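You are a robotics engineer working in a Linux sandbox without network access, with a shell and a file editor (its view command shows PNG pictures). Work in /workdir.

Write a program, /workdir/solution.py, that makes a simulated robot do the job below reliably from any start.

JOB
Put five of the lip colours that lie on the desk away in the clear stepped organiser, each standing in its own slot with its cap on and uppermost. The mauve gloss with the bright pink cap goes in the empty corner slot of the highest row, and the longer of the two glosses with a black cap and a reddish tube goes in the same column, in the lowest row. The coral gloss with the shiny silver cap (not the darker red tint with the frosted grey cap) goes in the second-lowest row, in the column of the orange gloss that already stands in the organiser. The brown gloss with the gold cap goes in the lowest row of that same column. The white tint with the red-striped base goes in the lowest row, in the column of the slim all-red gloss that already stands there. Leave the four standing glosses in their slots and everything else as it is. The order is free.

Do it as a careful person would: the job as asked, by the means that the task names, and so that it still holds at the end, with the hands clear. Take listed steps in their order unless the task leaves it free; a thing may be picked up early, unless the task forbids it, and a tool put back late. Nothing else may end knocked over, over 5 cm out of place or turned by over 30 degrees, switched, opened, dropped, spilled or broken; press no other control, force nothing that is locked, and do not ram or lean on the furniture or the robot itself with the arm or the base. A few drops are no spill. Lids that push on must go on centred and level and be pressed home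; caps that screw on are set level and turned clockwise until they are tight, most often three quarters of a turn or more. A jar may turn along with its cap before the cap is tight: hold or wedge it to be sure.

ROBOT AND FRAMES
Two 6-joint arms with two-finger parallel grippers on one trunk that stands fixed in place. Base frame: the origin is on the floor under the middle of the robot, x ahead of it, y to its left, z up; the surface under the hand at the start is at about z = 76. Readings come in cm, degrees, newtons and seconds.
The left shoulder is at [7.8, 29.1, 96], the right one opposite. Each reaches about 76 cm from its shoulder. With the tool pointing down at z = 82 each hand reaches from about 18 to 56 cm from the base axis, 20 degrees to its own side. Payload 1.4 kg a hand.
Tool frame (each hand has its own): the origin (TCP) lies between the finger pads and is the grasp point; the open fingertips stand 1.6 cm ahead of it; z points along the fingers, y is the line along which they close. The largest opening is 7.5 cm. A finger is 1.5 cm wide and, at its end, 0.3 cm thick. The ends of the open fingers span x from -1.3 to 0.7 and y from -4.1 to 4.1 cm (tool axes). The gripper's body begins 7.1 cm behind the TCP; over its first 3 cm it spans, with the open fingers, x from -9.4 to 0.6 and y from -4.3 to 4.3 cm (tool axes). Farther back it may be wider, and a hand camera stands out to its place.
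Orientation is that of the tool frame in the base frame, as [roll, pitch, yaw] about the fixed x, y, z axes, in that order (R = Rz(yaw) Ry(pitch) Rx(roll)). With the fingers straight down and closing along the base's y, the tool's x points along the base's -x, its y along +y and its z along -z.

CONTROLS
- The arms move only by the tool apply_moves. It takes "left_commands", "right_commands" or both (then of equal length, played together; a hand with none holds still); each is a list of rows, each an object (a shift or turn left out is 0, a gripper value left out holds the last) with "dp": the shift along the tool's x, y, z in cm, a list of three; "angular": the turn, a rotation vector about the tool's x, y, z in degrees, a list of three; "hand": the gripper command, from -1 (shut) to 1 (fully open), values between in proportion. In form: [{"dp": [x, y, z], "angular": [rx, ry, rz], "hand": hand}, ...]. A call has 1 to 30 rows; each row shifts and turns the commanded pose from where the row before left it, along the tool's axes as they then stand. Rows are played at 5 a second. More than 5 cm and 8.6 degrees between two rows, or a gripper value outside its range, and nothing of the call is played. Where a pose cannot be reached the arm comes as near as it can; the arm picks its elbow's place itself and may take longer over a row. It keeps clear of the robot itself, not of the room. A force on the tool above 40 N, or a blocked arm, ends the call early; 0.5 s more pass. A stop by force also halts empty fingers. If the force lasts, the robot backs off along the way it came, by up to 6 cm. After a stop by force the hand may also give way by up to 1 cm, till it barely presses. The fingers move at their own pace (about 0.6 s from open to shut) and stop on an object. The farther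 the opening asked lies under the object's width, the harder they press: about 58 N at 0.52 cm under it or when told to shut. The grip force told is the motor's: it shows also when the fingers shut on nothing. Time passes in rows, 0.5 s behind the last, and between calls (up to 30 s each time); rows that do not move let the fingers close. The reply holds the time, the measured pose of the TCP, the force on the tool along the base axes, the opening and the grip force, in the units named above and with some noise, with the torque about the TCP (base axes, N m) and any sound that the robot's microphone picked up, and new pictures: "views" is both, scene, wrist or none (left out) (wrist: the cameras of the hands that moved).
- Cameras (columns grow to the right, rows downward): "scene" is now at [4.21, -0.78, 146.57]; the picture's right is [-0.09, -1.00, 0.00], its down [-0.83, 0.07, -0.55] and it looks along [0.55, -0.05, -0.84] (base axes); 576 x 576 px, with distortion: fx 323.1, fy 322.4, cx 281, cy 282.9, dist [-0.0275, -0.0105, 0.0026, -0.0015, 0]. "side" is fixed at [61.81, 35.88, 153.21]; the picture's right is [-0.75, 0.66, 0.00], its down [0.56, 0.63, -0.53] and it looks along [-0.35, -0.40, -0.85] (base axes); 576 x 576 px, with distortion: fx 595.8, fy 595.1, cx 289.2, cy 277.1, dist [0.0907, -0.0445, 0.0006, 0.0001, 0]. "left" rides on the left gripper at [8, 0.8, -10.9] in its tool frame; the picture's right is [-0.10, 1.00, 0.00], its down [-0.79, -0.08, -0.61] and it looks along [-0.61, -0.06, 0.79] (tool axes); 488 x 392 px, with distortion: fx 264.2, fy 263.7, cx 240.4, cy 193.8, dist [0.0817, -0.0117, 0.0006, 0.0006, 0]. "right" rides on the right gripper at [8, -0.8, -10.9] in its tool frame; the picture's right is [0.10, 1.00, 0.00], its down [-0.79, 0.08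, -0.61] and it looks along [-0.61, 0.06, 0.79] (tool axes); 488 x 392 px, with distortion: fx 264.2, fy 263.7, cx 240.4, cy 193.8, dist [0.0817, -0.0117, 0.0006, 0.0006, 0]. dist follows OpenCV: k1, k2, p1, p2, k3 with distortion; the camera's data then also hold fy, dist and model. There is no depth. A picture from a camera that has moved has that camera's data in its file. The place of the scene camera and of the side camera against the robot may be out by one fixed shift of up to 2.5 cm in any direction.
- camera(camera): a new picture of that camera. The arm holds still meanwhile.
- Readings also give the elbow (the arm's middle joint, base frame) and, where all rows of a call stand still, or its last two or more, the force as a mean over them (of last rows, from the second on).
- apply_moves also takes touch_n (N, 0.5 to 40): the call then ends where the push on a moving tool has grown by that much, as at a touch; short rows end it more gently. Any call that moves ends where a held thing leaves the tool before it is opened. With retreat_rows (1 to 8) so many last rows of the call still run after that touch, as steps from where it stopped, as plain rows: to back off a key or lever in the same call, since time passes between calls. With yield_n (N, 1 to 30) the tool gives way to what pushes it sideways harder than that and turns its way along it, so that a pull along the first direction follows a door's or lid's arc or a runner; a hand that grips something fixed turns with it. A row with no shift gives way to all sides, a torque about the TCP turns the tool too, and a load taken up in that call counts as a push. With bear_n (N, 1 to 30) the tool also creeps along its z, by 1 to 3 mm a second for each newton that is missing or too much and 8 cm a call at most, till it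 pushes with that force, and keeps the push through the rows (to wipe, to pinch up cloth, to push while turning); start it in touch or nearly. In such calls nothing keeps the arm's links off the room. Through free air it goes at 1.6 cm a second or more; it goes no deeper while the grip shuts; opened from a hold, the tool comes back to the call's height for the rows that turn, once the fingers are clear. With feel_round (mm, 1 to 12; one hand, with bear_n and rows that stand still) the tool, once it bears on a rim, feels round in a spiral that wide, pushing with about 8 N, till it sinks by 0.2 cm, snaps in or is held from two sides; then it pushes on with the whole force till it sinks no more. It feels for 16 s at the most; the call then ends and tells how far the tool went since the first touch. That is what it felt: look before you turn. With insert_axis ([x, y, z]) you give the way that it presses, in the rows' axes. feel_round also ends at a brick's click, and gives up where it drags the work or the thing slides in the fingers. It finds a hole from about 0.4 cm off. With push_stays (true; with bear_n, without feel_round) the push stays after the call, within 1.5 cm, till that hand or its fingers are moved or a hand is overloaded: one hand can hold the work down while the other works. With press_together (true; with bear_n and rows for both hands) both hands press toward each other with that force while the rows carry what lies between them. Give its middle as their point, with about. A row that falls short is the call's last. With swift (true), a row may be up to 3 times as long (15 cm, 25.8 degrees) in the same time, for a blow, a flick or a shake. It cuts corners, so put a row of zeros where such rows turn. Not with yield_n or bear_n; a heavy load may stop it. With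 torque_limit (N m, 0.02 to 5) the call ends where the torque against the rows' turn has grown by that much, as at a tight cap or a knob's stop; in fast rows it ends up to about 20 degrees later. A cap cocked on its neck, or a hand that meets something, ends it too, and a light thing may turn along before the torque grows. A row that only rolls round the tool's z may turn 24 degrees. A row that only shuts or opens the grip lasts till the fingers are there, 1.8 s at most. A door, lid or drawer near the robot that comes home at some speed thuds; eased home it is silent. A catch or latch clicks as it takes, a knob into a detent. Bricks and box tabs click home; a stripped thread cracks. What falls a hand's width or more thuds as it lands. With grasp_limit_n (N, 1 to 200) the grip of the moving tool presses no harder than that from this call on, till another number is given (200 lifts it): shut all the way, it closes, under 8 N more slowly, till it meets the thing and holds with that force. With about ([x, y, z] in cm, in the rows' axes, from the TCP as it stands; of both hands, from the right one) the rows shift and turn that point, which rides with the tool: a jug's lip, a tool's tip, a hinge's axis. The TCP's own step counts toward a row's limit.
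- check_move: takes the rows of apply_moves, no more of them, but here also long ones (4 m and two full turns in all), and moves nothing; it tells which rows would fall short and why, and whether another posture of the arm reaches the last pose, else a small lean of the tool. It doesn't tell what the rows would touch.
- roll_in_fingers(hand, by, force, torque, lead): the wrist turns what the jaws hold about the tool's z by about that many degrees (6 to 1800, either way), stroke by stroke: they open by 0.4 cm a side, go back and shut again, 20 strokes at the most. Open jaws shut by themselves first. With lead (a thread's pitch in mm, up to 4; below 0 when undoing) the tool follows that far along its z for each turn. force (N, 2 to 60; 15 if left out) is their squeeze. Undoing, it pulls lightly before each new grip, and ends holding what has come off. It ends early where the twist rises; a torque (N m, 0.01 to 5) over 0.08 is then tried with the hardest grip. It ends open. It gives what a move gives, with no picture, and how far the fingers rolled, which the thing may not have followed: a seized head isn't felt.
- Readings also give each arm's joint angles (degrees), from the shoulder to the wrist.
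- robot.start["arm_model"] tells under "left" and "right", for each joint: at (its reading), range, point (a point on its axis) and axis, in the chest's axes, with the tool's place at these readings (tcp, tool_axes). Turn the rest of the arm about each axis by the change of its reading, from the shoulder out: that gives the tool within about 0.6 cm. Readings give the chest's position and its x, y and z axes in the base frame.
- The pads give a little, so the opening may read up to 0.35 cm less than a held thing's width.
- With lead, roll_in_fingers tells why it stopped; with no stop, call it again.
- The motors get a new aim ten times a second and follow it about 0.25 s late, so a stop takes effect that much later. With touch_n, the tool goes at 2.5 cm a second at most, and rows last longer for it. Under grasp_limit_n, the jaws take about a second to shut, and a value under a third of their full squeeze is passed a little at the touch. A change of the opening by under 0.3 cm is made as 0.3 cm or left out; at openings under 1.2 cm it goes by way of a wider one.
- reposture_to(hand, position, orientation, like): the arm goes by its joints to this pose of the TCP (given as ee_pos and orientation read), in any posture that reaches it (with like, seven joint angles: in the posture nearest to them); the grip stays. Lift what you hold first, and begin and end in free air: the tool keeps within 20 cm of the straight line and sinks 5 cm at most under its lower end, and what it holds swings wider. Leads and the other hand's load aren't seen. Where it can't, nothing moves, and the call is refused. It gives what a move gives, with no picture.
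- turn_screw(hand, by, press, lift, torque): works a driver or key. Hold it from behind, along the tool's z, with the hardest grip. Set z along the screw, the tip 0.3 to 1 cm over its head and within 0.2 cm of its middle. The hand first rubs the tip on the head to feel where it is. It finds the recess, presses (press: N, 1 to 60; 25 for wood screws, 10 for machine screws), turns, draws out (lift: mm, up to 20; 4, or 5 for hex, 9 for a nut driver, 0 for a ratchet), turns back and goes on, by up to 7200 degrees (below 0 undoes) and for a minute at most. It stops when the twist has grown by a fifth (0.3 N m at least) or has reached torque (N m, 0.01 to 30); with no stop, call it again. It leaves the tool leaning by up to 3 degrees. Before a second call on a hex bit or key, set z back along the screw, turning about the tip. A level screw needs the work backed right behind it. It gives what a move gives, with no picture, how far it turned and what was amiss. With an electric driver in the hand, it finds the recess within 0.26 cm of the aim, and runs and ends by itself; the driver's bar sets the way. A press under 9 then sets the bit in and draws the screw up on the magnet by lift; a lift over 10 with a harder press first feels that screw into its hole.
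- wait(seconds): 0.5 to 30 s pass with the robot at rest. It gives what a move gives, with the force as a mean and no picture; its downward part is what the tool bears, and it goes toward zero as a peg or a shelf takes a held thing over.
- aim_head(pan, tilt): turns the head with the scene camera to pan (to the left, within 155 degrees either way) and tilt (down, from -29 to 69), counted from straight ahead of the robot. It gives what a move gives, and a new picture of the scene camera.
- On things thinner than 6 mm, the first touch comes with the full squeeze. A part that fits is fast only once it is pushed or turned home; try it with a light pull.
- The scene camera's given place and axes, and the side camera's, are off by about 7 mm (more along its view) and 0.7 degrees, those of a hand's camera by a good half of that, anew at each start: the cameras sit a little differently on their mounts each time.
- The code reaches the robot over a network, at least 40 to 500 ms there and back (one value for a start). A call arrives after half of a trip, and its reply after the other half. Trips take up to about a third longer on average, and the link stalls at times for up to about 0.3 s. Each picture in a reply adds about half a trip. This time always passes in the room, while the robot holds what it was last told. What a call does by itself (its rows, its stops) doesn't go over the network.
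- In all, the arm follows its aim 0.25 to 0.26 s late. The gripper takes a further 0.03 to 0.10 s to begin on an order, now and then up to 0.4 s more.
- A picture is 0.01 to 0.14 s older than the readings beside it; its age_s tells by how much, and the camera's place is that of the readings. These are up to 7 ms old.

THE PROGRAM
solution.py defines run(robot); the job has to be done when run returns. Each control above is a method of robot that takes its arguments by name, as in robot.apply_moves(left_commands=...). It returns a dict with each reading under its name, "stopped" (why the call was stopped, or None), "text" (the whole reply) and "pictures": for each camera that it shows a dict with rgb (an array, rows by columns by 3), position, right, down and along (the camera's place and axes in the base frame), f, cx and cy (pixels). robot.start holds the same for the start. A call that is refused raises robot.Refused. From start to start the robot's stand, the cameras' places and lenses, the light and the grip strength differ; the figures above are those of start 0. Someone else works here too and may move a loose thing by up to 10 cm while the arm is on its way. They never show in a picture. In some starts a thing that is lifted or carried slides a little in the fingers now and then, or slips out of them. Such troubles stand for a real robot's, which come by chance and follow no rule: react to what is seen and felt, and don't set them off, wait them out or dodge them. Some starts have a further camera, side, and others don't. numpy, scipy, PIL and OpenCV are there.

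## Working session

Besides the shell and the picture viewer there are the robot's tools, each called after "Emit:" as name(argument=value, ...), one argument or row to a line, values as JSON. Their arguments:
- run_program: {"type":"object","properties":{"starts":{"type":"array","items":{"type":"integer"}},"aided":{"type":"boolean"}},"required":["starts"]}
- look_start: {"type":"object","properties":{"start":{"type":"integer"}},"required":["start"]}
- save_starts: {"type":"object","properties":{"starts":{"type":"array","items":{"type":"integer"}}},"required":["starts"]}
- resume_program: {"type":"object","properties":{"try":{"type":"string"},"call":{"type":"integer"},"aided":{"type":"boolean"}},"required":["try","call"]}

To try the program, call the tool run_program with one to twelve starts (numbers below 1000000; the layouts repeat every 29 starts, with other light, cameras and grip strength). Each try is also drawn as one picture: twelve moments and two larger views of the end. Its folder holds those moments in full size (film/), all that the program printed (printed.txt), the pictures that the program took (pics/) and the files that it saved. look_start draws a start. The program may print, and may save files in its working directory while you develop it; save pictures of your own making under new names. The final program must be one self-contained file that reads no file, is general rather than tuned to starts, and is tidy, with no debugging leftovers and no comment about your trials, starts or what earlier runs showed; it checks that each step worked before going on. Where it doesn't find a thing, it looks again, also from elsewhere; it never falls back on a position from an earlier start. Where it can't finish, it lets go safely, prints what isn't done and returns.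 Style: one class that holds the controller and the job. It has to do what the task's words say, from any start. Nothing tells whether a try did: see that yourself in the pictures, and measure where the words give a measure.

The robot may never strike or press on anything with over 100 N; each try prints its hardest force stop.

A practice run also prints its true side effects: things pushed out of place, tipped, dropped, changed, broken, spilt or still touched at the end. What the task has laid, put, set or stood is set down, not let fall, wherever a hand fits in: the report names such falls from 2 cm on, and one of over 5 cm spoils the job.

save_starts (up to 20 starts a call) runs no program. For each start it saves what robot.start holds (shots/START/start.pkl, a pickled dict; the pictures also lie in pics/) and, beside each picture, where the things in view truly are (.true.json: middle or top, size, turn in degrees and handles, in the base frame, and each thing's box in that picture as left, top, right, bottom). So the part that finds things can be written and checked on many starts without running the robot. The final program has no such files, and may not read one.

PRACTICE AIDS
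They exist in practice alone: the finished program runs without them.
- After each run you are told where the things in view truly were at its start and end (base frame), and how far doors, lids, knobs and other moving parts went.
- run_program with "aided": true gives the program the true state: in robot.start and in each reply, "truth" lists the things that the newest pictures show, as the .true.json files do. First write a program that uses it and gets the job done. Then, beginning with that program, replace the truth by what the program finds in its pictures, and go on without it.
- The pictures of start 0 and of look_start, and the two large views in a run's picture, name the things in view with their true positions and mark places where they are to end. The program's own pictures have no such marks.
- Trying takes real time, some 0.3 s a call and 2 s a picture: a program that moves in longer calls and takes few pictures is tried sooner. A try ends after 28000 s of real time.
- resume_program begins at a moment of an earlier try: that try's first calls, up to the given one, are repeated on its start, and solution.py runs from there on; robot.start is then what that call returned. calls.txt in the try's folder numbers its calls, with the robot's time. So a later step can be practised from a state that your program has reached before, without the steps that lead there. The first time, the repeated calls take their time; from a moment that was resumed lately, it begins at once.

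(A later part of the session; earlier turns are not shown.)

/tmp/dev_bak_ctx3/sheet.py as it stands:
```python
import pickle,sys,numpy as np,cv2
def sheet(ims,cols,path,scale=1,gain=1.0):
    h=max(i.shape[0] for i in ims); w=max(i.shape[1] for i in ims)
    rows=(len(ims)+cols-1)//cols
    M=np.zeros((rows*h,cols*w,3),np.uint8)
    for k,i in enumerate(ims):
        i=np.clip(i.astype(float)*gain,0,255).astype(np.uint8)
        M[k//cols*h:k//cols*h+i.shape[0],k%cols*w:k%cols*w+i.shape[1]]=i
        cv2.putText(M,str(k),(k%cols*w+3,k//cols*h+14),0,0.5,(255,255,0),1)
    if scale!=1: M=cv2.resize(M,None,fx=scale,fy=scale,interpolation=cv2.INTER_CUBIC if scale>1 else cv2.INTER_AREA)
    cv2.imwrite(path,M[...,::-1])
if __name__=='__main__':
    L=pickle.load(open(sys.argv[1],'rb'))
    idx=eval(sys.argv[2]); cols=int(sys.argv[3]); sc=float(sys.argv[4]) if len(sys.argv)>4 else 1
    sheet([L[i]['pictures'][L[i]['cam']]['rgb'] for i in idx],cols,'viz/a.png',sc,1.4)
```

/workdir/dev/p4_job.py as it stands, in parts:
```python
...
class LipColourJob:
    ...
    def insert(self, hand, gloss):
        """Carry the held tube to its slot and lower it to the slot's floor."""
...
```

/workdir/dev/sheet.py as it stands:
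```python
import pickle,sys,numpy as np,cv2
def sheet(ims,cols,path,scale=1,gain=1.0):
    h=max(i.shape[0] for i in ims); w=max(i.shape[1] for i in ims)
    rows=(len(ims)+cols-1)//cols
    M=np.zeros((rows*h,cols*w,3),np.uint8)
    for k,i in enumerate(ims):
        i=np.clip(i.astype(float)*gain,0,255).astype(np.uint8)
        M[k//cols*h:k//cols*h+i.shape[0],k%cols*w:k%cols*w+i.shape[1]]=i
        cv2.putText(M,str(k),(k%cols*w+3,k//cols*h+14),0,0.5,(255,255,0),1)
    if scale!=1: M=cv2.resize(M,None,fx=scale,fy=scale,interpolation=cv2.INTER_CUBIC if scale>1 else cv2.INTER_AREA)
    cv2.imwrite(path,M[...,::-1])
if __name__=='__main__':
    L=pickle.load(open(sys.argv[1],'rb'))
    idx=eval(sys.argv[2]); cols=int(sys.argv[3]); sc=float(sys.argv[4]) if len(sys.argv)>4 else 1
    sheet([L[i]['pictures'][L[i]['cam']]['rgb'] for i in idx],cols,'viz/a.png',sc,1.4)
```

Emit:
run_program(
  starts=[200,201,202,203,204,205,206,207,208,209,210,211],
)

```text
start 200: the program ran to its end; ended at 703 s after 513 calls; force stops 0; side effects: none; picture: runs/026_start200/film.png
truly, at the start (base frame, cm): pink-cap lip gloss middle [37.6, 11.0, 76.7], turned -90.0 degrees; back row first slot top [68.6, 2.5, 78.7], turned -91.0 degrees; silver-cap lip gloss middle [36.2, -13.0, 76.8], turned -90.0 degrees; second row sixth slot top [63.3, -9.9, 77.1], turned -91.0 degrees; long red black-cap lip gloss middle [36.4, 3.0, 76.8], turned -90.0 degrees; front row first slot top [61.1, 2.7, 76.3], turned -91.0 degrees; red-striped lip tint middle [36.8, -5.0, 76.9], turned -90.0 degrees; front row fourth slot top [60.9, -4.8, 76.3], turned -91.0 degrees; gold-cap lip gloss middle [37.6, -21.0, 76.8], turned -90.0 degrees; front row sixth slot top [60.8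, -9.8, 76.3], turned -91.0 degrees; silver-cap lip gloss cap middle [38.9, -13.0, 76.8], turned -90.0 degrees; gold-cap lip gloss cap middle [39.8, -21.0, 76.8], turned -90.0 degrees; red-striped lip tint cap middle [39.7, -5.0, 76.9], turned -90.0 degrees; long red black-cap lip gloss cap middle [38.9, 3.0, 76.8], turned -90.0 degrees; pink-cap lip gloss cap middle [40.5, 11.0, 76.7], turned -90.0 degrees; purple lip cream middle [53.1, -12.3, 76.8], turned -13.0 degrees
truly, at the end (base frame, cm): pink-cap lip gloss middle [68.8, 2.5, 83.3], turned 162.0 degrees; back row first slot top [68.6, 2.5, 78.7], turned -91.0 degrees; silver-cap lip gloss middle [63.4, -9.8, 80.3], turned -60.0 degrees; second row sixth slot top [63.3, -9.9, 77.1], turned -91.0 degrees; long red black-cap lip gloss middle [61.1, 2.7, 79.7], turned -117.0 degrees; front row first slot top [61.1, 2.7, 76.3], turned -91.0 degrees; red-striped lip tint middle [61.0, -4.7, 78.1], turned -99.0 degrees; front row fourth slot top [60.9, -4.8, 76.3], turned -91.0 degrees; gold-cap lip gloss middle [60.7, -9.7, 78.9], turned 24.0 degrees; front row sixth slot top [60.8, -9.8, 76.3], turned -91.0 degrees; maroon hair claw middle [58.1, -39.1, 78.8], turned -98.0 degrees; teal hair claw middle [56.8, -50.9, 78.7], turned -86.0 degrees; maroon hair claw jaw middle [60.1, -39.4, 78.1], turned to -0.0 degrees (shut 0.0, open 50.0); teal hair claw jaw middle [58.8, -50.7, 78.0], turned to -0.0 degrees (shut 0.0, open 50.0)
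truly, parts that move: maroon hair claw jaw turns from 0 (shut) to 50 (open) degrees: -0 at the start, -0 to -0 on the way, -0 at the end; teal hair claw jaw turns from 0 (shut) to 50 (open) degrees: -0 at the start, -0 to -0 on the way, -0 at the end
Setback: the white tint with the striped base has slid too far in the fingers.
All five lip colours stand in their slots.

start 201: the program ran to its end; ended at 781 s after 460 calls; force stops 0; side effects: none; picture: runs/026_start201/film.png
truly, at the start (base frame, cm): pink-cap lip gloss middle [37.6, 21.0, 76.7], turned -90.0 degrees; back row first slot top [68.6, 12.5, 78.7], turned -91.0 degrees; silver-cap lip gloss middle [36.2, -3.0, 76.8], turned -90.0 degrees; second row sixth slot top [63.3, 0.1, 77.1], turned -91.0 degrees; long red black-cap lip gloss middle [36.4, 13.0, 76.8], turned -90.0 degrees; front row first slot top [61.1, 12.7, 76.3], turned -91.0 degrees; red-striped lip tint middle [36.9, 5.0, 76.9], turned -90.0 degrees; front row fourth slot top [60.9, 5.2, 76.3], turned -91.0 degrees; gold-cap lip gloss middle [37.6, -11.0, 76.8], turned -90.0 degrees; front row sixth slot top [60.8, 0.2, 76.3], turned -91.0 degrees; gold-cap lip gloss cap middle [39.8, -11.0, 76.8], turned -90.0 degrees; silver-cap lip gloss cap middle [38.9, -3.0, 76.8], turned -90.0 degrees; red-striped lip tint cap middle [39.7, 5.0, 76.9], turned -90.0 degrees; long red black-cap lip gloss cap middle [38.9, 13.0, 76.8], turned -90.0 degrees; pink-cap lip gloss cap middle [40.5, 21.0, 76.7], turned -90.0 degrees; purple lip cream middle [53.1, -2.3, 76.8], turned -13.0 degrees
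truly, at the end (base frame, cm): pink-cap lip gloss middle [68.7, 12.6, 83.3], turned -104.0 degrees; back row first slot top [68.6, 12.5, 78.7], turned -91.0 degrees; silver-cap lip gloss middle [63.4, 0.3, 80.3], turned 57.0 degrees; second row sixth slot top [63.3, 0.1, 77.1], turned -91.0 degrees; long red black-cap lip gloss middle [61.1, 12.7, 79.7], turned -112.0 degrees; front row first slot top [61.1, 12.7, 76.3], turned -91.0 degrees; red-striped lip tint middle [60.9, 5.1, 78.1], turned -141.0 degrees; front row fourth slot top [60.9, 5.2, 76.3], turned -91.0 degrees; gold-cap lip gloss middle [60.7, 0.3, 78.9], turned -66.0 degrees; front row sixth slot top [60.8, 0.2, 76.3], turned -91.0 degrees; teal hair claw middle [56.8, -40.9, 78.7], turned -86.0 degrees; teal hair claw jaw middle [58.8, -40.7, 78.0], turned to -0.0 degrees (shut 0.0, open 50.0); maroon hair claw middle [58.1, -29.1, 78.8], turned -98.0 degrees; maroon hair claw jaw middle [60.1, -29.4, 78.1], turned to -0.0 degrees (shut 0.0, open 50.0); clear box lid middle [64.4, -35.2, 83.8], turned -96.0 degrees; crusted cream lip oil cap middle [60.9, 28.5, 76.8], turned 81.0 degrees
truly, parts that move: teal hair claw jaw turns from 0 (shut) to 50 (open) degrees: -0 at the start, -0 to -0 on the way, -0 at the end; maroon hair claw jaw turns from 0 (shut) to 50 (open) degrees: -0 at the start, -0 to -0 on the way, -0 at the end
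All five lip colours stand in their slots.

start 202: the program ran to its end; ended at 739 s after 484 calls; force stops 0; side effects: none; picture: runs/026_start202/film.png
truly, at the start (base frame, cm): pink-cap lip gloss middle [42.6, 16.0, 76.7], turned -90.0 degrees; back row first slot top [73.6, 7.5, 78.7], turned -91.0 degrees; silver-cap lip gloss middle [41.2, -8.0, 76.8], turned -90.0 degrees; second row sixth slot top [68.3, -4.9, 77.1], turned -91.0 degrees; long red black-cap lip gloss middle [41.4, 8.0, 76.8], turned -90.0 degrees; front row first slot top [66.1, 7.7, 76.3], turned -91.0 degrees; red-striped lip tint middle [41.8, 0.0, 76.9], turned -90.0 degrees; front row fourth slot top [65.9, 0.2, 76.3], turned -91.0 degrees; gold-cap lip gloss middle [42.6, -16.0, 76.8], turned -90.0 degrees; front row sixth slot top [65.8, -4.8, 76.3], turned -91.0 degrees; silver-cap lip gloss cap middle [43.9, -8.0, 76.8], turned -90.0 degrees; gold-cap lip gloss cap middle [44.8, -16.0, 76.8], turned -90.0 degrees; red-striped lip tint cap middle [44.7, 0.0, 76.9], turned -90.0 degrees; long red black-cap lip gloss cap middle [43.9, 8.0, 76.8], turned -90.0 degrees; purple lip cream middle [58.1, -7.3, 76.8], turned -13.0 degrees; pink-cap lip gloss cap middle [45.5, 16.0, 76.7], turned -90.0 degrees
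truly, at the end (base frame, cm): pink-cap lip gloss middle [73.8, 7.5, 83.3], turned -131.0 degrees; back row first slot top [73.6, 7.5, 78.7], turned -91.0 degrees; silver-cap lip gloss middle [68.4, -4.8, 80.3], turned -59.0 degrees; second row sixth slot top [68.3, -4.9, 77.1], turned -91.0 degrees; long red black-cap lip gloss middle [66.1, 7.7, 79.7], turned -108.0 degrees; front row first slot top [66.1, 7.7, 76.3], turned -91.0 degrees; red-striped lip tint middle [65.9, 0.3, 78.1], turned -18.0 degrees; front row fourth slot top [65.9, 0.2, 76.3], turned -91.0 degrees; gold-cap lip gloss middle [65.8, -4.8, 78.9], turned -69.0 degrees; front row sixth slot top [65.8, -4.8, 76.3], turned -91.0 degrees; teal hair claw middle [61.8, -45.9, 78.7], turned -86.0 degrees; maroon hair claw middle [63.1, -34.1, 78.8], turned -98.0 degrees
truly, parts that move: maroon hair claw jaw turns from 0 (shut) to 50 (open) degrees: -0 at the start, -0 to -0 on the way, -0 at the end
All five lip colours stand in their slots.

start 203: the program ran to its end; ended at 611 s after 450 calls; force stops 0; side effects: none; picture: runs/026_start203/film.png
truly, at the start (base frame, cm): pink-cap lip gloss middle [32.6, 16.0, 76.7], turned -90.0 degrees; back row first slot top [63.6, 7.5, 78.7], turned -91.0 degrees; silver-cap lip gloss middle [31.2, -8.0, 76.8], turned -90.0 degrees; second row sixth slot top [58.3, -4.9, 77.1], turned -91.0 degrees; long red black-cap lip gloss middle [31.4, 8.0, 76.8], turned -90.0 degrees; front row first slot top [56.1, 7.7, 76.3], turned -91.0 degrees; red-striped lip tint middle [31.8, 0.0, 76.9], turned -90.0 degrees; front row fourth slot top [55.9, 0.2, 76.3], turned -91.0 degrees; gold-cap lip gloss middle [32.6, -16.0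, 76.8], turned -90.0 degrees; front row sixth slot top [55.8, -4.8, 76.3], turned -91.0 degrees; long red black-cap lip gloss cap middle [33.9, 8.0, 76.8], turned -90.0 degrees; silver-cap lip gloss cap middle [33.9, -8.0, 76.8], turned -90.0 degrees; gold-cap lip gloss cap middle [34.8, -16.0, 76.8], turned -90.0 degrees; pink-cap lip gloss cap middle [35.5, 16.0, 76.7], turned -90.0 degrees; red-striped lip tint cap middle [34.7, 0.0, 76.9], turned -90.0 degrees; black lipstick middle [46.8, 8.5, 77.0], turned -166.0 degrees
truly, at the end (base frame, cm): pink-cap lip gloss middle [63.7, 7.5, 83.3], turned 129.0 degrees; back row first slot top [63.6, 7.5, 78.7], turned -91.0 degrees; silver-cap lip gloss middle [58.5, -4.8, 80.3], turned -63.0 degrees; second row sixth slot top [58.3, -4.9, 77.1], turned -91.0 degrees; long red black-cap lip gloss middle [56.1, 7.6, 79.7], turned -117.0 degrees; front row first slot top [56.1, 7.7, 76.3], turned -91.0 degrees; red-striped lip tint middle [56.1, 0.3, 78.1], turned 38.0 degrees; front row fourth slot top [55.9, 0.2, 76.3], turned -91.0 degrees; gold-cap lip gloss middle [55.7, -4.8, 78.9], turned -31.0 degrees; front row sixth slot top [55.8, -4.8, 76.3], turned -91.0 degrees; teal hair claw middle [51.8, -45.9, 78.7], turned -86.0 degrees; maroon hair claw middle [53.1, -34.1, 78.8], turned -98.0 degrees; teal hair claw jaw middle [53.8, -45.7, 78.0], turned to -0.0 degrees (shut 0.0, open 50.0); maroon hair claw jaw middle [55.1, -34.4, 78.1], turned to -0.0 degrees (shut 0.0, open 50.0); clear box lid middle [59.4, -40.2, 83.8], turned -96.0 degrees; cream hair claw middle [57.9, -43.0, 78.8], turned -102.0 degrees
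truly, parts that move: teal hair claw jaw turns from 0 (shut) to 50 (open) degrees: -0 at the start, -0 to -0 on the way, -0 at the end; maroon hair claw jaw turns from 0 (shut) to 50 (open) degrees: -0 at the start, -0 to -0 on the way, -0 at the end
All five lip colours stand in their slots.

start 204: the program ran to its end; ended at 718 s after 460 calls; force stops 0; side effects: none; picture: runs/026_start204/film.png
truly, at the start (base frame, cm): pink-cap lip gloss middle [37.6, 11.0, 76.7], turned -90.0 degrees; back row first slot top [68.6, 2.5, 78.7], turned -91.0 degrees; silver-cap lip gloss middle [36.2, -13.0, 76.8], turned -90.0 degrees; second row sixth slot top [63.3, -9.9, 77.1], turned -91.0 degrees; long red black-cap lip gloss middle [36.4, 3.0, 76.8], turned -90.0 degrees; front row first slot top [61.1, 2.7, 76.3], turned -91.0 degrees; red-striped lip tint middle [36.8, -5.0, 76.9], turned -90.0 degrees; front row fourth slot top [60.9, -4.8, 76.3], turned -91.0 degrees; gold-cap lip gloss middle [37.6, -21.0, 76.8], turned -90.0 degrees; front row sixth slot top [60.8, -9.8, 76.3], turned -91.0 degrees; silver-cap lip gloss cap middle [38.9, -13.0, 76.8], turned -90.0 degrees; red-striped lip tint cap middle [39.7, -5.0, 76.9], turned -90.0 degrees; pink-cap lip gloss cap middle [40.5, 11.0, 76.7], turned -90.0 degrees; gold-cap lip gloss cap middle [39.8, -21.0, 76.8], turned -90.0 degrees; long red black-cap lip gloss cap middle [38.9, 3.0, 76.8], turned -90.0 degrees; black lipstick middle [51.8, 3.5, 77.0], turned -166.0 degrees
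truly, at the end (base frame, cm): pink-cap lip gloss middle [68.8, 2.4, 83.3], turned -137.0 degrees; back row first slot top [68.6, 2.5, 78.7], turned -91.0 degrees; silver-cap lip gloss middle [63.4, -9.7, 80.3], turned -72.0 degrees; second row sixth slot top [63.3, -9.9, 77.1], turned -91.0 degrees; long red black-cap lip gloss middle [61.1, 2.7, 79.7], turned -130.0 degrees; front row first slot top [61.1, 2.7, 76.3], turned -91.0 degrees; red-striped lip tint middle [61.0, -4.8, 78.1], turned -43.0 degrees; front row fourth slot top [60.9, -4.8, 76.3], turned -91.0 degrees; gold-cap lip gloss middle [60.7, -9.8, 78.9], turned -53.0 degrees; front row sixth slot top [60.8, -9.8, 76.3], turned -91.0 degrees; maroon hair claw middle [58.1, -39.1, 78.8], turned -98.0 degrees; teal hair claw middle [56.8, -50.9, 78.7], turned -86.0 degrees; maroon hair claw jaw middle [60.1, -39.4, 78.1], turned to -0.0 degrees (shut 0.0, open 50.0); teal hair claw jaw middle [58.8, -50.7, 78.0], turned to -0.0 degrees (shut 0.0, open 50.0)
truly, parts that move: maroon hair claw jaw turns from 0 (shut) to 50 (open) degrees: -0 at the start, -0 to -0 on the way, -0 at the end; teal hair claw jaw turns from 0 (shut) to 50 (open) degrees: -0 at the start, -0 to -0 on the way, -0 at the end
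All five lip colours stand in their slots.

start 205: the program ran to its end; ended at 699 s after 462 calls; force stops 0; side effects: none; picture: runs/026_start205/film.png
truly, at the start (base frame, cm): pink-cap lip gloss middle [37.6, 21.0, 76.7], turned -90.0 degrees; back row first slot top [68.6, 12.6, 78.7], turned -91.0 degrees; silver-cap lip gloss middle [36.2, -3.0, 76.8], turned -90.0 degrees; second row sixth slot top [63.3, 0.2, 77.1], turned -91.0 degrees; long red black-cap lip gloss middle [36.4, 13.0, 76.8], turned -90.0 degrees; front row first slot top [61.1, 12.7, 76.3], turned -91.0 degrees; red-striped lip tint middle [36.8, 5.0, 76.9], turned -90.0 degrees; front row fourth slot top [60.9, 5.2, 76.3], turned -91.0 degrees; gold-cap lip gloss middle [37.6, -11.0, 76.8], turned -90.0 degrees; front row sixth slot top [60.8, 0.2, 76.3], turned -91.0 degrees; gold-cap lip gloss cap middle [39.8, -11.0, 76.8], turned -90.0 degrees; silver-cap lip gloss cap middle [38.9, -3.0, 76.8], turned -90.0 degrees; long red black-cap lip gloss cap middle [38.9, 13.0, 76.8], turned -90.0 degrees; red-striped lip tint cap middle [39.7, 5.0, 76.9], turned -90.0 degrees; pink-cap lip gloss cap middle [40.5, 21.0, 76.7], turned -90.0 degrees; black lipstick middle [51.8, 13.5, 77.0], turned -166.0 degrees
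truly, at the end (base frame, cm): pink-cap lip gloss middle [68.7, 12.5, 83.3], turned -117.0 degrees; back row first slot top [68.6, 12.6, 78.7], turned -91.0 degrees; silver-cap lip gloss middle [63.2, 0.1, 80.3], turned 24.0 degrees; second row sixth slot top [63.3, 0.2, 77.1], turned -91.0 degrees; long red black-cap lip gloss middle [61.1, 12.7, 79.7], turned -106.0 degrees; front row first slot top [61.1, 12.7, 76.3], turned -91.0 degrees; red-striped lip tint middle [60.8, 5.0, 78.1], turned 139.0 degrees; front row fourth slot top [60.9, 5.2, 76.3], turned -91.0 degrees; gold-cap lip gloss middle [60.7, 0.2, 78.9], turned -5.0 degrees; front row sixth slot top [60.8, 0.2, 76.3], turned -91.0 degrees; teal hair claw middle [56.8, -40.9, 78.7], turned -86.0 degrees; teal hair claw jaw middle [58.8, -40.7, 78.0], turned to -0.0 degrees (shut 0.0, open 50.0); maroon hair claw middle [58.1, -29.1, 78.8], turned -98.0 degrees; maroon hair claw jaw middle [60.1, -29.4, 78.1], turned to -0.0 degrees (shut 0.0, open 50.0)
truly, parts that move: teal hair claw jaw turns from 0 (shut) to 50 (open) degrees: -0 at the start, -0 to -0 on the way, -0 at the end; maroon hair claw jaw turns from 0 (shut) to 50 (open) degrees: -0 at the start, -0 to -0 on the way, -0 at the end
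All five lip colours stand in their slots.

start 206: the program ran to its end; ended at 836 s after 477 calls; force stops 0; side effects: none; picture: runs/026_start206/film.png
truly, at the start (base frame, cm): pink-cap lip gloss middle [42.6, 16.0, 76.7], turned -90.0 degrees; back row first slot top [73.6, 7.6, 78.7], turned -91.0 degrees; silver-cap lip gloss middle [41.2, -8.0, 76.8], turned -90.0 degrees; second row sixth slot top [68.3, -4.8, 77.1], turned -91.0 degrees; long red black-cap lip gloss middle [41.4, 8.0, 76.8], turned -90.0 degrees; front row first slot top [66.1, 7.7, 76.3], turned -91.0 degrees; red-striped lip tint middle [41.8, 0.0, 76.9], turned -90.0 degrees; front row fourth slot top [65.9, 0.2, 76.3], turned -91.0 degrees; gold-cap lip gloss middle [42.6, -16.0, 76.8], turned -90.0 degrees; front row sixth slot top [65.8, -4.8, 76.3], turned -91.0 degrees; gold-cap lip gloss cap middle [44.8, -16.0, 76.8], turned -90.0 degrees; silver-cap lip gloss cap middle [43.9, -8.0, 76.8], turned -90.0 degrees; red-striped lip tint cap middle [44.7, 0.0, 76.9], turned -90.0 degrees; long red black-cap lip gloss cap middle [43.9, 8.0, 76.8], turned -90.0 degrees; purple lip cream middle [58.1, -7.3, 76.8], turned -13.0 degrees; purple lip cream cap middle [58.6, -5.2, 76.8], turned -13.0 degrees
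truly, at the end (base frame, cm): pink-cap lip gloss middle [73.8, 7.5, 83.3], turned -103.0 degrees; back row first slot top [73.6, 7.6, 78.7], turned -91.0 degrees; silver-cap lip gloss middle [68.4, -4.7, 80.3], turned -72.0 degrees; second row sixth slot top [68.3, -4.8, 77.1], turned -91.0 degrees; long red black-cap lip gloss middle [66.0, 7.7, 79.7], turned -109.0 degrees; front row first slot top [66.1, 7.7, 76.3], turned -91.0 degrees; red-striped lip tint middle [66.1, 0.4, 78.1], turned -57.0 degrees; front row fourth slot top [65.9, 0.2, 76.3], turned -91.0 degrees; gold-cap lip gloss middle [65.6, -4.8, 78.9], turned -6.0 degrees; front row sixth slot top [65.8, -4.8, 76.3], turned -91.0 degrees
truly, parts that move: maroon hair claw jaw turns from 0 (shut) to 50 (open) degrees: -0 at the start, -0 to -0 on the way, -0 at the end
All five lip colours stand in their slots.

start 207: the program ran to its end; ended at 733 s after 488 calls; force stops 0; side effects: none; picture: runs/026_start207/film.png
truly, at the start (base frame, cm): pink-cap lip gloss middle [37.6, 16.0, 76.7], turned -90.0 degrees; back row first slot top [68.6, 7.5, 78.7], turned -91.0 degrees; silver-cap lip gloss middle [36.2, -8.0, 76.8], turned -90.0 degrees; second row sixth slot top [63.3, -4.9, 77.1], turned -91.0 degrees; long red black-cap lip gloss middle [36.4, 8.0, 76.8], turned -90.0 degrees; front row first slot top [61.1, 7.7, 76.3], turned -91.0 degrees; red-striped lip tint middle [36.8, 0.0, 76.9], turned -90.0 degrees; front row fourth slot top [60.9, 0.2, 76.3], turned -91.0 degrees; gold-cap lip gloss middle [37.6, -16.0, 76.8], turned -90.0 degrees; front row sixth slot top [60.8, -4.8, 76.3], turned -91.0 degrees; gold-cap lip gloss cap middle [39.8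, -16.0, 76.8], turned -90.0 degrees; long red black-cap lip gloss cap middle [38.9, 8.0, 76.8], turned -90.0 degrees; silver-cap lip gloss cap middle [38.9, -8.0, 76.8], turned -90.0 degrees; pink-cap lip gloss cap middle [40.5, 16.0, 76.7], turned -90.0 degrees; red-striped lip tint cap middle [39.7, 0.0, 76.9], turned -90.0 degrees; black lipstick middle [51.8, 8.5, 77.0], turned -166.0 degrees
truly, at the end (base frame, cm): pink-cap lip gloss middle [68.5, 7.5, 83.3], turned -132.0 degrees; back row first slot top [68.6, 7.5, 78.7], turned -91.0 degrees; silver-cap lip gloss middle [63.5, -4.7, 80.3], turned -70.0 degrees; second row sixth slot top [63.3, -4.9, 77.1], turned -91.0 degrees; long red black-cap lip gloss middle [61.0, 7.7, 79.7], turned -128.0 degrees; front row first slot top [61.1, 7.7, 76.3], turned -91.0 degrees; red-striped lip tint middle [60.9, 0.2, 78.1], turned -61.0 degrees; front row fourth slot top [60.9, 0.2, 76.3], turned -91.0 degrees; gold-cap lip gloss middle [60.7, -4.9, 78.9], turned -64.0 degrees; front row sixth slot top [60.8, -4.8, 76.3], turned -91.0 degrees; teal hair claw middle [56.8, -45.9, 78.7], turned -86.0 degrees; maroon hair claw middle [58.1, -34.1, 78.8], turned -98.0 degrees; teal hair claw jaw middle [58.8, -45.7, 78.0], turned to -0.0 degrees (shut 0.0, open 50.0); maroon hair claw jaw middle [60.1, -34.4, 78.1], turned to -0.0 degrees (shut 0.0, open 50.0); crusted cream lip oil cap middle [60.9, 23.5, 76.8], turned 81.0 degrees
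truly, parts that move: teal hair claw jaw turns from 0 (shut) to 50 (open) degrees: -0 at the start, -0 to -0 on the way, -0 at the end; maroon hair claw jaw turns from 0 (shut) to 50 (open) degrees: -0 at the start, -0 to -0 on the way, -0 at the end
Setback: the left arm stopped in row 7 (left hand): the held thing left the tool; the commanded pose is now the measured one.
All five lip colours stand in their slots.

start 208: the program ran to its end; ended at 667 s after 450 calls; force stops 0; side effects: none; picture: runs/026_start208/film.png
truly, at the start (base frame, cm): pink-cap lip gloss middle [32.6, 16.0, 76.7], turned -90.0 degrees; back row first slot top [63.6, 7.6, 78.7], turned -91.0 degrees; silver-cap lip gloss middle [31.2, -8.0, 76.8], turned -90.0 degrees; second row sixth slot top [58.3, -4.8, 77.1], turned -91.0 degrees; long red black-cap lip gloss middle [31.4, 8.0, 76.8], turned -90.0 degrees; front row first slot top [56.1, 7.7, 76.3], turned -91.0 degrees; red-striped lip tint middle [31.8, 0.0, 76.9], turned -90.0 degrees; front row fourth slot top [55.9, 0.2, 76.3], turned -91.0 degrees; gold-cap lip gloss middle [32.6, -16.0, 76.8], turned -90.0 degrees; front row sixth slot top [55.8, -4.8, 76.3], turned -91.0 degrees; gold-cap lip gloss cap middle [34.8, -16.0, 76.8], turned -90.0 degrees; silver-cap lip gloss cap middle [33.9, -8.0, 76.8], turned -90.0 degrees; red-striped lip tint cap middle [34.7, 0.0, 76.9], turned -90.0 degrees; pink-cap lip gloss cap middle [35.5, 16.0, 76.7], turned -90.0 degrees; long red black-cap lip gloss cap middle [33.9, 8.0, 76.8], turned -90.0 degrees; purple lip cream middle [48.1, -7.3, 76.8], turned -13.0 degrees
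truly, at the end (base frame, cm): pink-cap lip gloss middle [63.6, 7.5, 83.3], turned -131.0 degrees; back row first slot top [63.6, 7.6, 78.7], turned -91.0 degrees; silver-cap lip gloss middle [58.4, -4.7, 80.3], turned -71.0 degrees; second row sixth slot top [58.3, -4.8, 77.1], turned -91.0 degrees; long red black-cap lip gloss middle [56.2, 7.6, 79.7], turned -106.0 degrees; front row first slot top [56.1, 7.7, 76.3], turned -91.0 degrees; red-striped lip tint middle [55.8, 0.2, 78.1], turned -75.0 degrees; front row fourth slot top [55.9, 0.2, 76.3], turned -91.0 degrees; gold-cap lip gloss middle [55.6, -4.7, 78.9], turned 89.0 degrees; front row sixth slot top [55.8, -4.8, 76.3], turned -91.0 degrees; teal hair claw middle [51.8, -45.9, 78.7], turned -86.0 degrees; maroon hair claw middle [53.1, -34.1, 78.8], turned -98.0 degrees; teal hair claw jaw middle [53.8, -45.7, 78.0], turned to -0.0 degrees (shut 0.0, open 50.0); maroon hair claw jaw middle [55.1, -34.4, 78.1], turned to -0.0 degrees (shut 0.0, open 50.0); clear box lid middle [59.4, -40.2, 83.8], turned -96.0 degrees; cream hair claw middle [57.9, -43.0, 78.8], turned -102.0 degrees
truly, parts that move: teal hair claw jaw turns from 0 (shut) to 50 (open) degrees: -0 at the start, -0 to -0 on the way, -0 at the end; maroon hair claw jaw turns from 0 (shut) to 50 (open) degrees: -0 at the start, -0 to -0 on the way, -0 at the end
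All five lip colours stand in their slots.

start 209: the program ran to its end; ended at 618 s after 459 calls; force stops 0; side effects: none; picture: runs/026_start209/film.png
truly, at the start (base frame, cm): pink-cap lip gloss middle [37.6, 11.0, 76.7], turned -90.0 degrees; back row first slot top [68.6, 2.5, 78.7], turned -91.0 degrees; silver-cap lip gloss middle [36.2, -13.0, 76.8], turned -90.0 degrees; second row sixth slot top [63.3, -9.9, 77.1], turned -91.0 degrees; long red black-cap lip gloss middle [36.4, 3.0, 76.8], turned -90.0 degrees; front row first slot top [61.1, 2.7, 76.3], turned -91.0 degrees; red-striped lip tint middle [36.8, -5.0, 76.9], turned -90.0 degrees; front row fourth slot top [60.9, -4.8, 76.3], turned -91.0 degrees; gold-cap lip gloss middle [37.6, -21.0, 76.8], turned -90.0 degrees; front row sixth slot top [60.8, -9.8, 76.3], turned -91.0 degrees; gold-cap lip gloss cap middle [39.8, -21.0, 76.8], turned -90.0 degrees; silver-cap lip gloss cap middle [38.9, -13.0, 76.8], turned -90.0 degrees; pink-cap lip gloss cap middle [40.5, 11.0, 76.7], turned -90.0 degrees; long red black-cap lip gloss cap middle [38.9, 3.0, 76.8], turned -90.0 degrees; red-striped lip tint cap middle [39.7, -5.0, 76.9], turned -90.0 degrees; purple lip cream middle [53.1, -12.3, 76.8], turned -13.0 degrees
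truly, at the end (base frame, cm): pink-cap lip gloss middle [69.1, 2.4, 83.3], turned -134.0 degrees; back row first slot top [68.6, 2.5, 78.7], turned -91.0 degrees; silver-cap lip gloss middle [63.5, -9.8, 80.3], turned -75.0 degrees; second row sixth slot top [63.3, -9.9, 77.1], turned -91.0 degrees; long red black-cap lip gloss middle [61.1, 2.7, 79.7], turned -122.0 degrees; front row first slot top [61.1, 2.7, 76.3], turned -91.0 degrees; red-striped lip tint middle [61.0, -4.7, 78.1], turned -58.0 degrees; front row fourth slot top [60.9, -4.8, 76.3], turned -91.0 degrees; gold-cap lip gloss middle [60.8, -9.7, 78.9], turned 49.0 degrees; front row sixth slot top [60.8, -9.8, 76.3], turned -91.0 degrees; maroon hair claw middle [58.1, -39.1, 78.8], turned -98.0 degrees; teal hair claw middle [56.8, -50.9, 78.7], turned -86.0 degrees; maroon hair claw jaw middle [60.1, -39.4, 78.1], turned to -0.0 degrees (shut 0.0, open 50.0); teal hair claw jaw middle [58.8, -50.7, 78.0], turned to -0.0 degrees (shut 0.0, open 50.0); clear box lid middle [64.4, -45.2, 83.8], turned -96.0 degrees
truly, parts that move: maroon hair claw jaw turns from 0 (shut) to 50 (open) degrees: -0 at the start, -0 to -0 on the way, -0 at the end; teal hair claw jaw turns from 0 (shut) to 50 (open) degrees: -0 at the start, -0 to -0 on the way, -0 at the end
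All five lip colours stand in their slots.

start 210: the program ran to its end; ended at 716 s after 468 calls; force stops 0; side effects: none; picture: runs/026_start210/film.png
truly, at the start (base frame, cm): pink-cap lip gloss middle [37.6, 21.0, 76.7], turned -90.0 degrees; back row first slot top [68.6, 12.5, 78.7], turned -91.0 degrees; silver-cap lip gloss middle [36.2, -3.0, 76.8], turned -90.0 degrees; second row sixth slot top [63.3, 0.1, 77.1], turned -91.0 degrees; long red black-cap lip gloss middle [36.4, 13.0, 76.8], turned -90.0 degrees; front row first slot top [61.1, 12.7, 76.3], turned -91.0 degrees; red-striped lip tint middle [36.9, 5.0, 76.9], turned -90.0 degrees; front row fourth slot top [60.9, 5.2, 76.3], turned -91.0 degrees; gold-cap lip gloss middle [37.6, -11.0, 76.8], turned -90.0 degrees; front row sixth slot top [60.8, 0.2, 76.3], turned -91.0 degrees; pink-cap lip gloss cap middle [40.5, 21.0, 76.7], turned -90.0 degrees; long red black-cap lip gloss cap middle [38.9, 13.0, 76.8], turned -90.0 degrees; red-striped lip tint cap middle [39.7, 5.0, 76.9], turned -90.0 degrees; black lipstick middle [51.8, 13.5, 77.0], turned -166.0 degrees; silver-cap lip gloss cap middle [38.9, -3.0, 76.8], turned -90.0 degrees; gold-cap lip gloss cap middle [39.8, -11.0, 76.8], turned -90.0 degrees
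truly, at the end (base frame, cm): pink-cap lip gloss middle [68.5, 12.6, 83.3], turned -133.0 degrees; back row first slot top [68.6, 12.5, 78.7], turned -91.0 degrees; silver-cap lip gloss middle [63.4, 0.3, 80.3], turned -54.0 degrees; second row sixth slot top [63.3, 0.1, 77.1], turned -91.0 degrees; long red black-cap lip gloss middle [61.1, 12.7, 79.7], turned -111.0 degrees; front row first slot top [61.1, 12.7, 76.3], turned -91.0 degrees; red-striped lip tint middle [61.1, 5.2, 78.1], turned -130.0 degrees; front row fourth slot top [60.9, 5.2, 76.3], turned -91.0 degrees; gold-cap lip gloss middle [60.7, 0.2, 78.9], turned -42.0 degrees; front row sixth slot top [60.8, 0.2, 76.3], turned -91.0 degrees; teal hair claw middle [56.8, -40.9, 78.7], turned -86.0 degrees; teal hair claw jaw middle [58.8, -40.7, 78.0], turned to -0.0 degrees (shut 0.0, open 50.0); maroon hair claw middle [58.1, -29.1, 78.8], turned -98.0 degrees; maroon hair claw jaw middle [60.1, -29.4, 78.1], turned to -0.0 degrees (shut 0.0, open 50.0); crusted cream lip oil cap middle [60.9, 28.5, 76.8], turned 81.0 degrees
truly, parts that move: teal hair claw jaw turns from 0 (shut) to 50 (open) degrees: -0 at the start, -0 to -0 on the way, -0 at the end; maroon hair claw jaw turns from 0 (shut) to 50 (open) degrees: -0 at the start, -0 to -0 on the way, -0 at the end
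All five lip colours stand in their slots.

start 211: the program ran to its end; ended at 708 s after 498 calls; force stops 0; side effects: none; picture: runs/026_start211/film.png
truly, at the start (base frame, cm): pink-cap lip gloss middle [42.6, 16.0, 76.7], turned -90.0 degrees; back row first slot top [73.6, 7.6, 78.7], turned -91.0 degrees; silver-cap lip gloss middle [41.2, -8.0, 76.8], turned -90.0 degrees; second row sixth slot top [68.3, -4.8, 77.1], turned -91.0 degrees; long red black-cap lip gloss middle [41.4, 8.0, 76.8], turned -90.0 degrees; front row first slot top [66.1, 7.7, 76.3], turned -91.0 degrees; red-striped lip tint middle [41.8, 0.0, 76.9], turned -90.0 degrees; front row fourth slot top [65.9, 0.2, 76.3], turned -91.0 degrees; gold-cap lip gloss middle [42.6, -16.0, 76.8], turned -90.0 degrees; front row sixth slot top [65.8, -4.8, 76.3], turned -91.0 degrees; gold-cap lip gloss cap middle [44.8, -16.0, 76.8], turned -90.0 degrees; silver-cap lip gloss cap middle [43.9, -8.0, 76.8], turned -90.0 degrees; red-striped lip tint cap middle [44.7, 0.0, 76.9], turned -90.0 degrees; long red black-cap lip gloss cap middle [43.9, 8.0, 76.8], turned -90.0 degrees; purple lip cream middle [58.1, -7.3, 76.8], turned -13.0 degrees; lilac-cap lip gloss cap middle [61.1, -9.9, 76.9], turned 23.0 degrees
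truly, at the end (base frame, cm): pink-cap lip gloss middle [73.9, 7.4, 83.3], turned -109.0 degrees; back row first slot top [73.6, 7.6, 78.7], turned -91.0 degrees; silver-cap lip gloss middle [68.5, -4.7, 80.3], turned -73.0 degrees; second row sixth slot top [68.3, -4.8, 77.1], turned -91.0 degrees; long red black-cap lip gloss middle [66.2, 7.6, 79.7], turned -103.0 degrees; front row first slot top [66.1, 7.7, 76.3], turned -91.0 degrees; red-striped lip tint middle [65.8, 0.2, 78.1], turned -69.0 degrees; front row fourth slot top [65.9, 0.2, 76.3], turned -91.0 degrees; gold-cap lip gloss middle [65.8, -4.8, 78.9], turned -8.0 degrees; front row sixth slot top [65.8, -4.8, 76.3], turned -91.0 degrees; teal hair claw middle [61.8, -45.9, 78.7], turned -86.0 degrees
truly, parts that move: maroon hair claw jaw turns from 0 (shut) to 50 (open) degrees: -0 at the start, -0 to -0 on the way, -0 at the end
Setback: the right arm stopped in row 9 (right hand): the held thing left the tool; the commanded pose is now the measured one.
All five lip colours stand in their slots.
```

```bash
cd /workdir; python - <<'E'
import sys,glob,json; sys.path.insert(0,'dev')
from sheet import sheet
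import cv2
ims=[]
for d in sorted(glob.glob('runs/026_*')):
    p=sorted(glob.glob(d+'/pics/*.png'))[-1]
    im=cv2.imread(p)[::-1,::-1,::-1][110:370,90:400]
    im=cv2.resize(im,None,fx=1.5,fy=1.5,interpolation=cv2.INTER_CUBIC); cv2.putText(im,d[-3:],(30,16),0,0.6,(255,255,0),1); ims.append(im)
sheet(ims,4,'viz/a.png',1,1.25)
E
```

```text
(no output)
```

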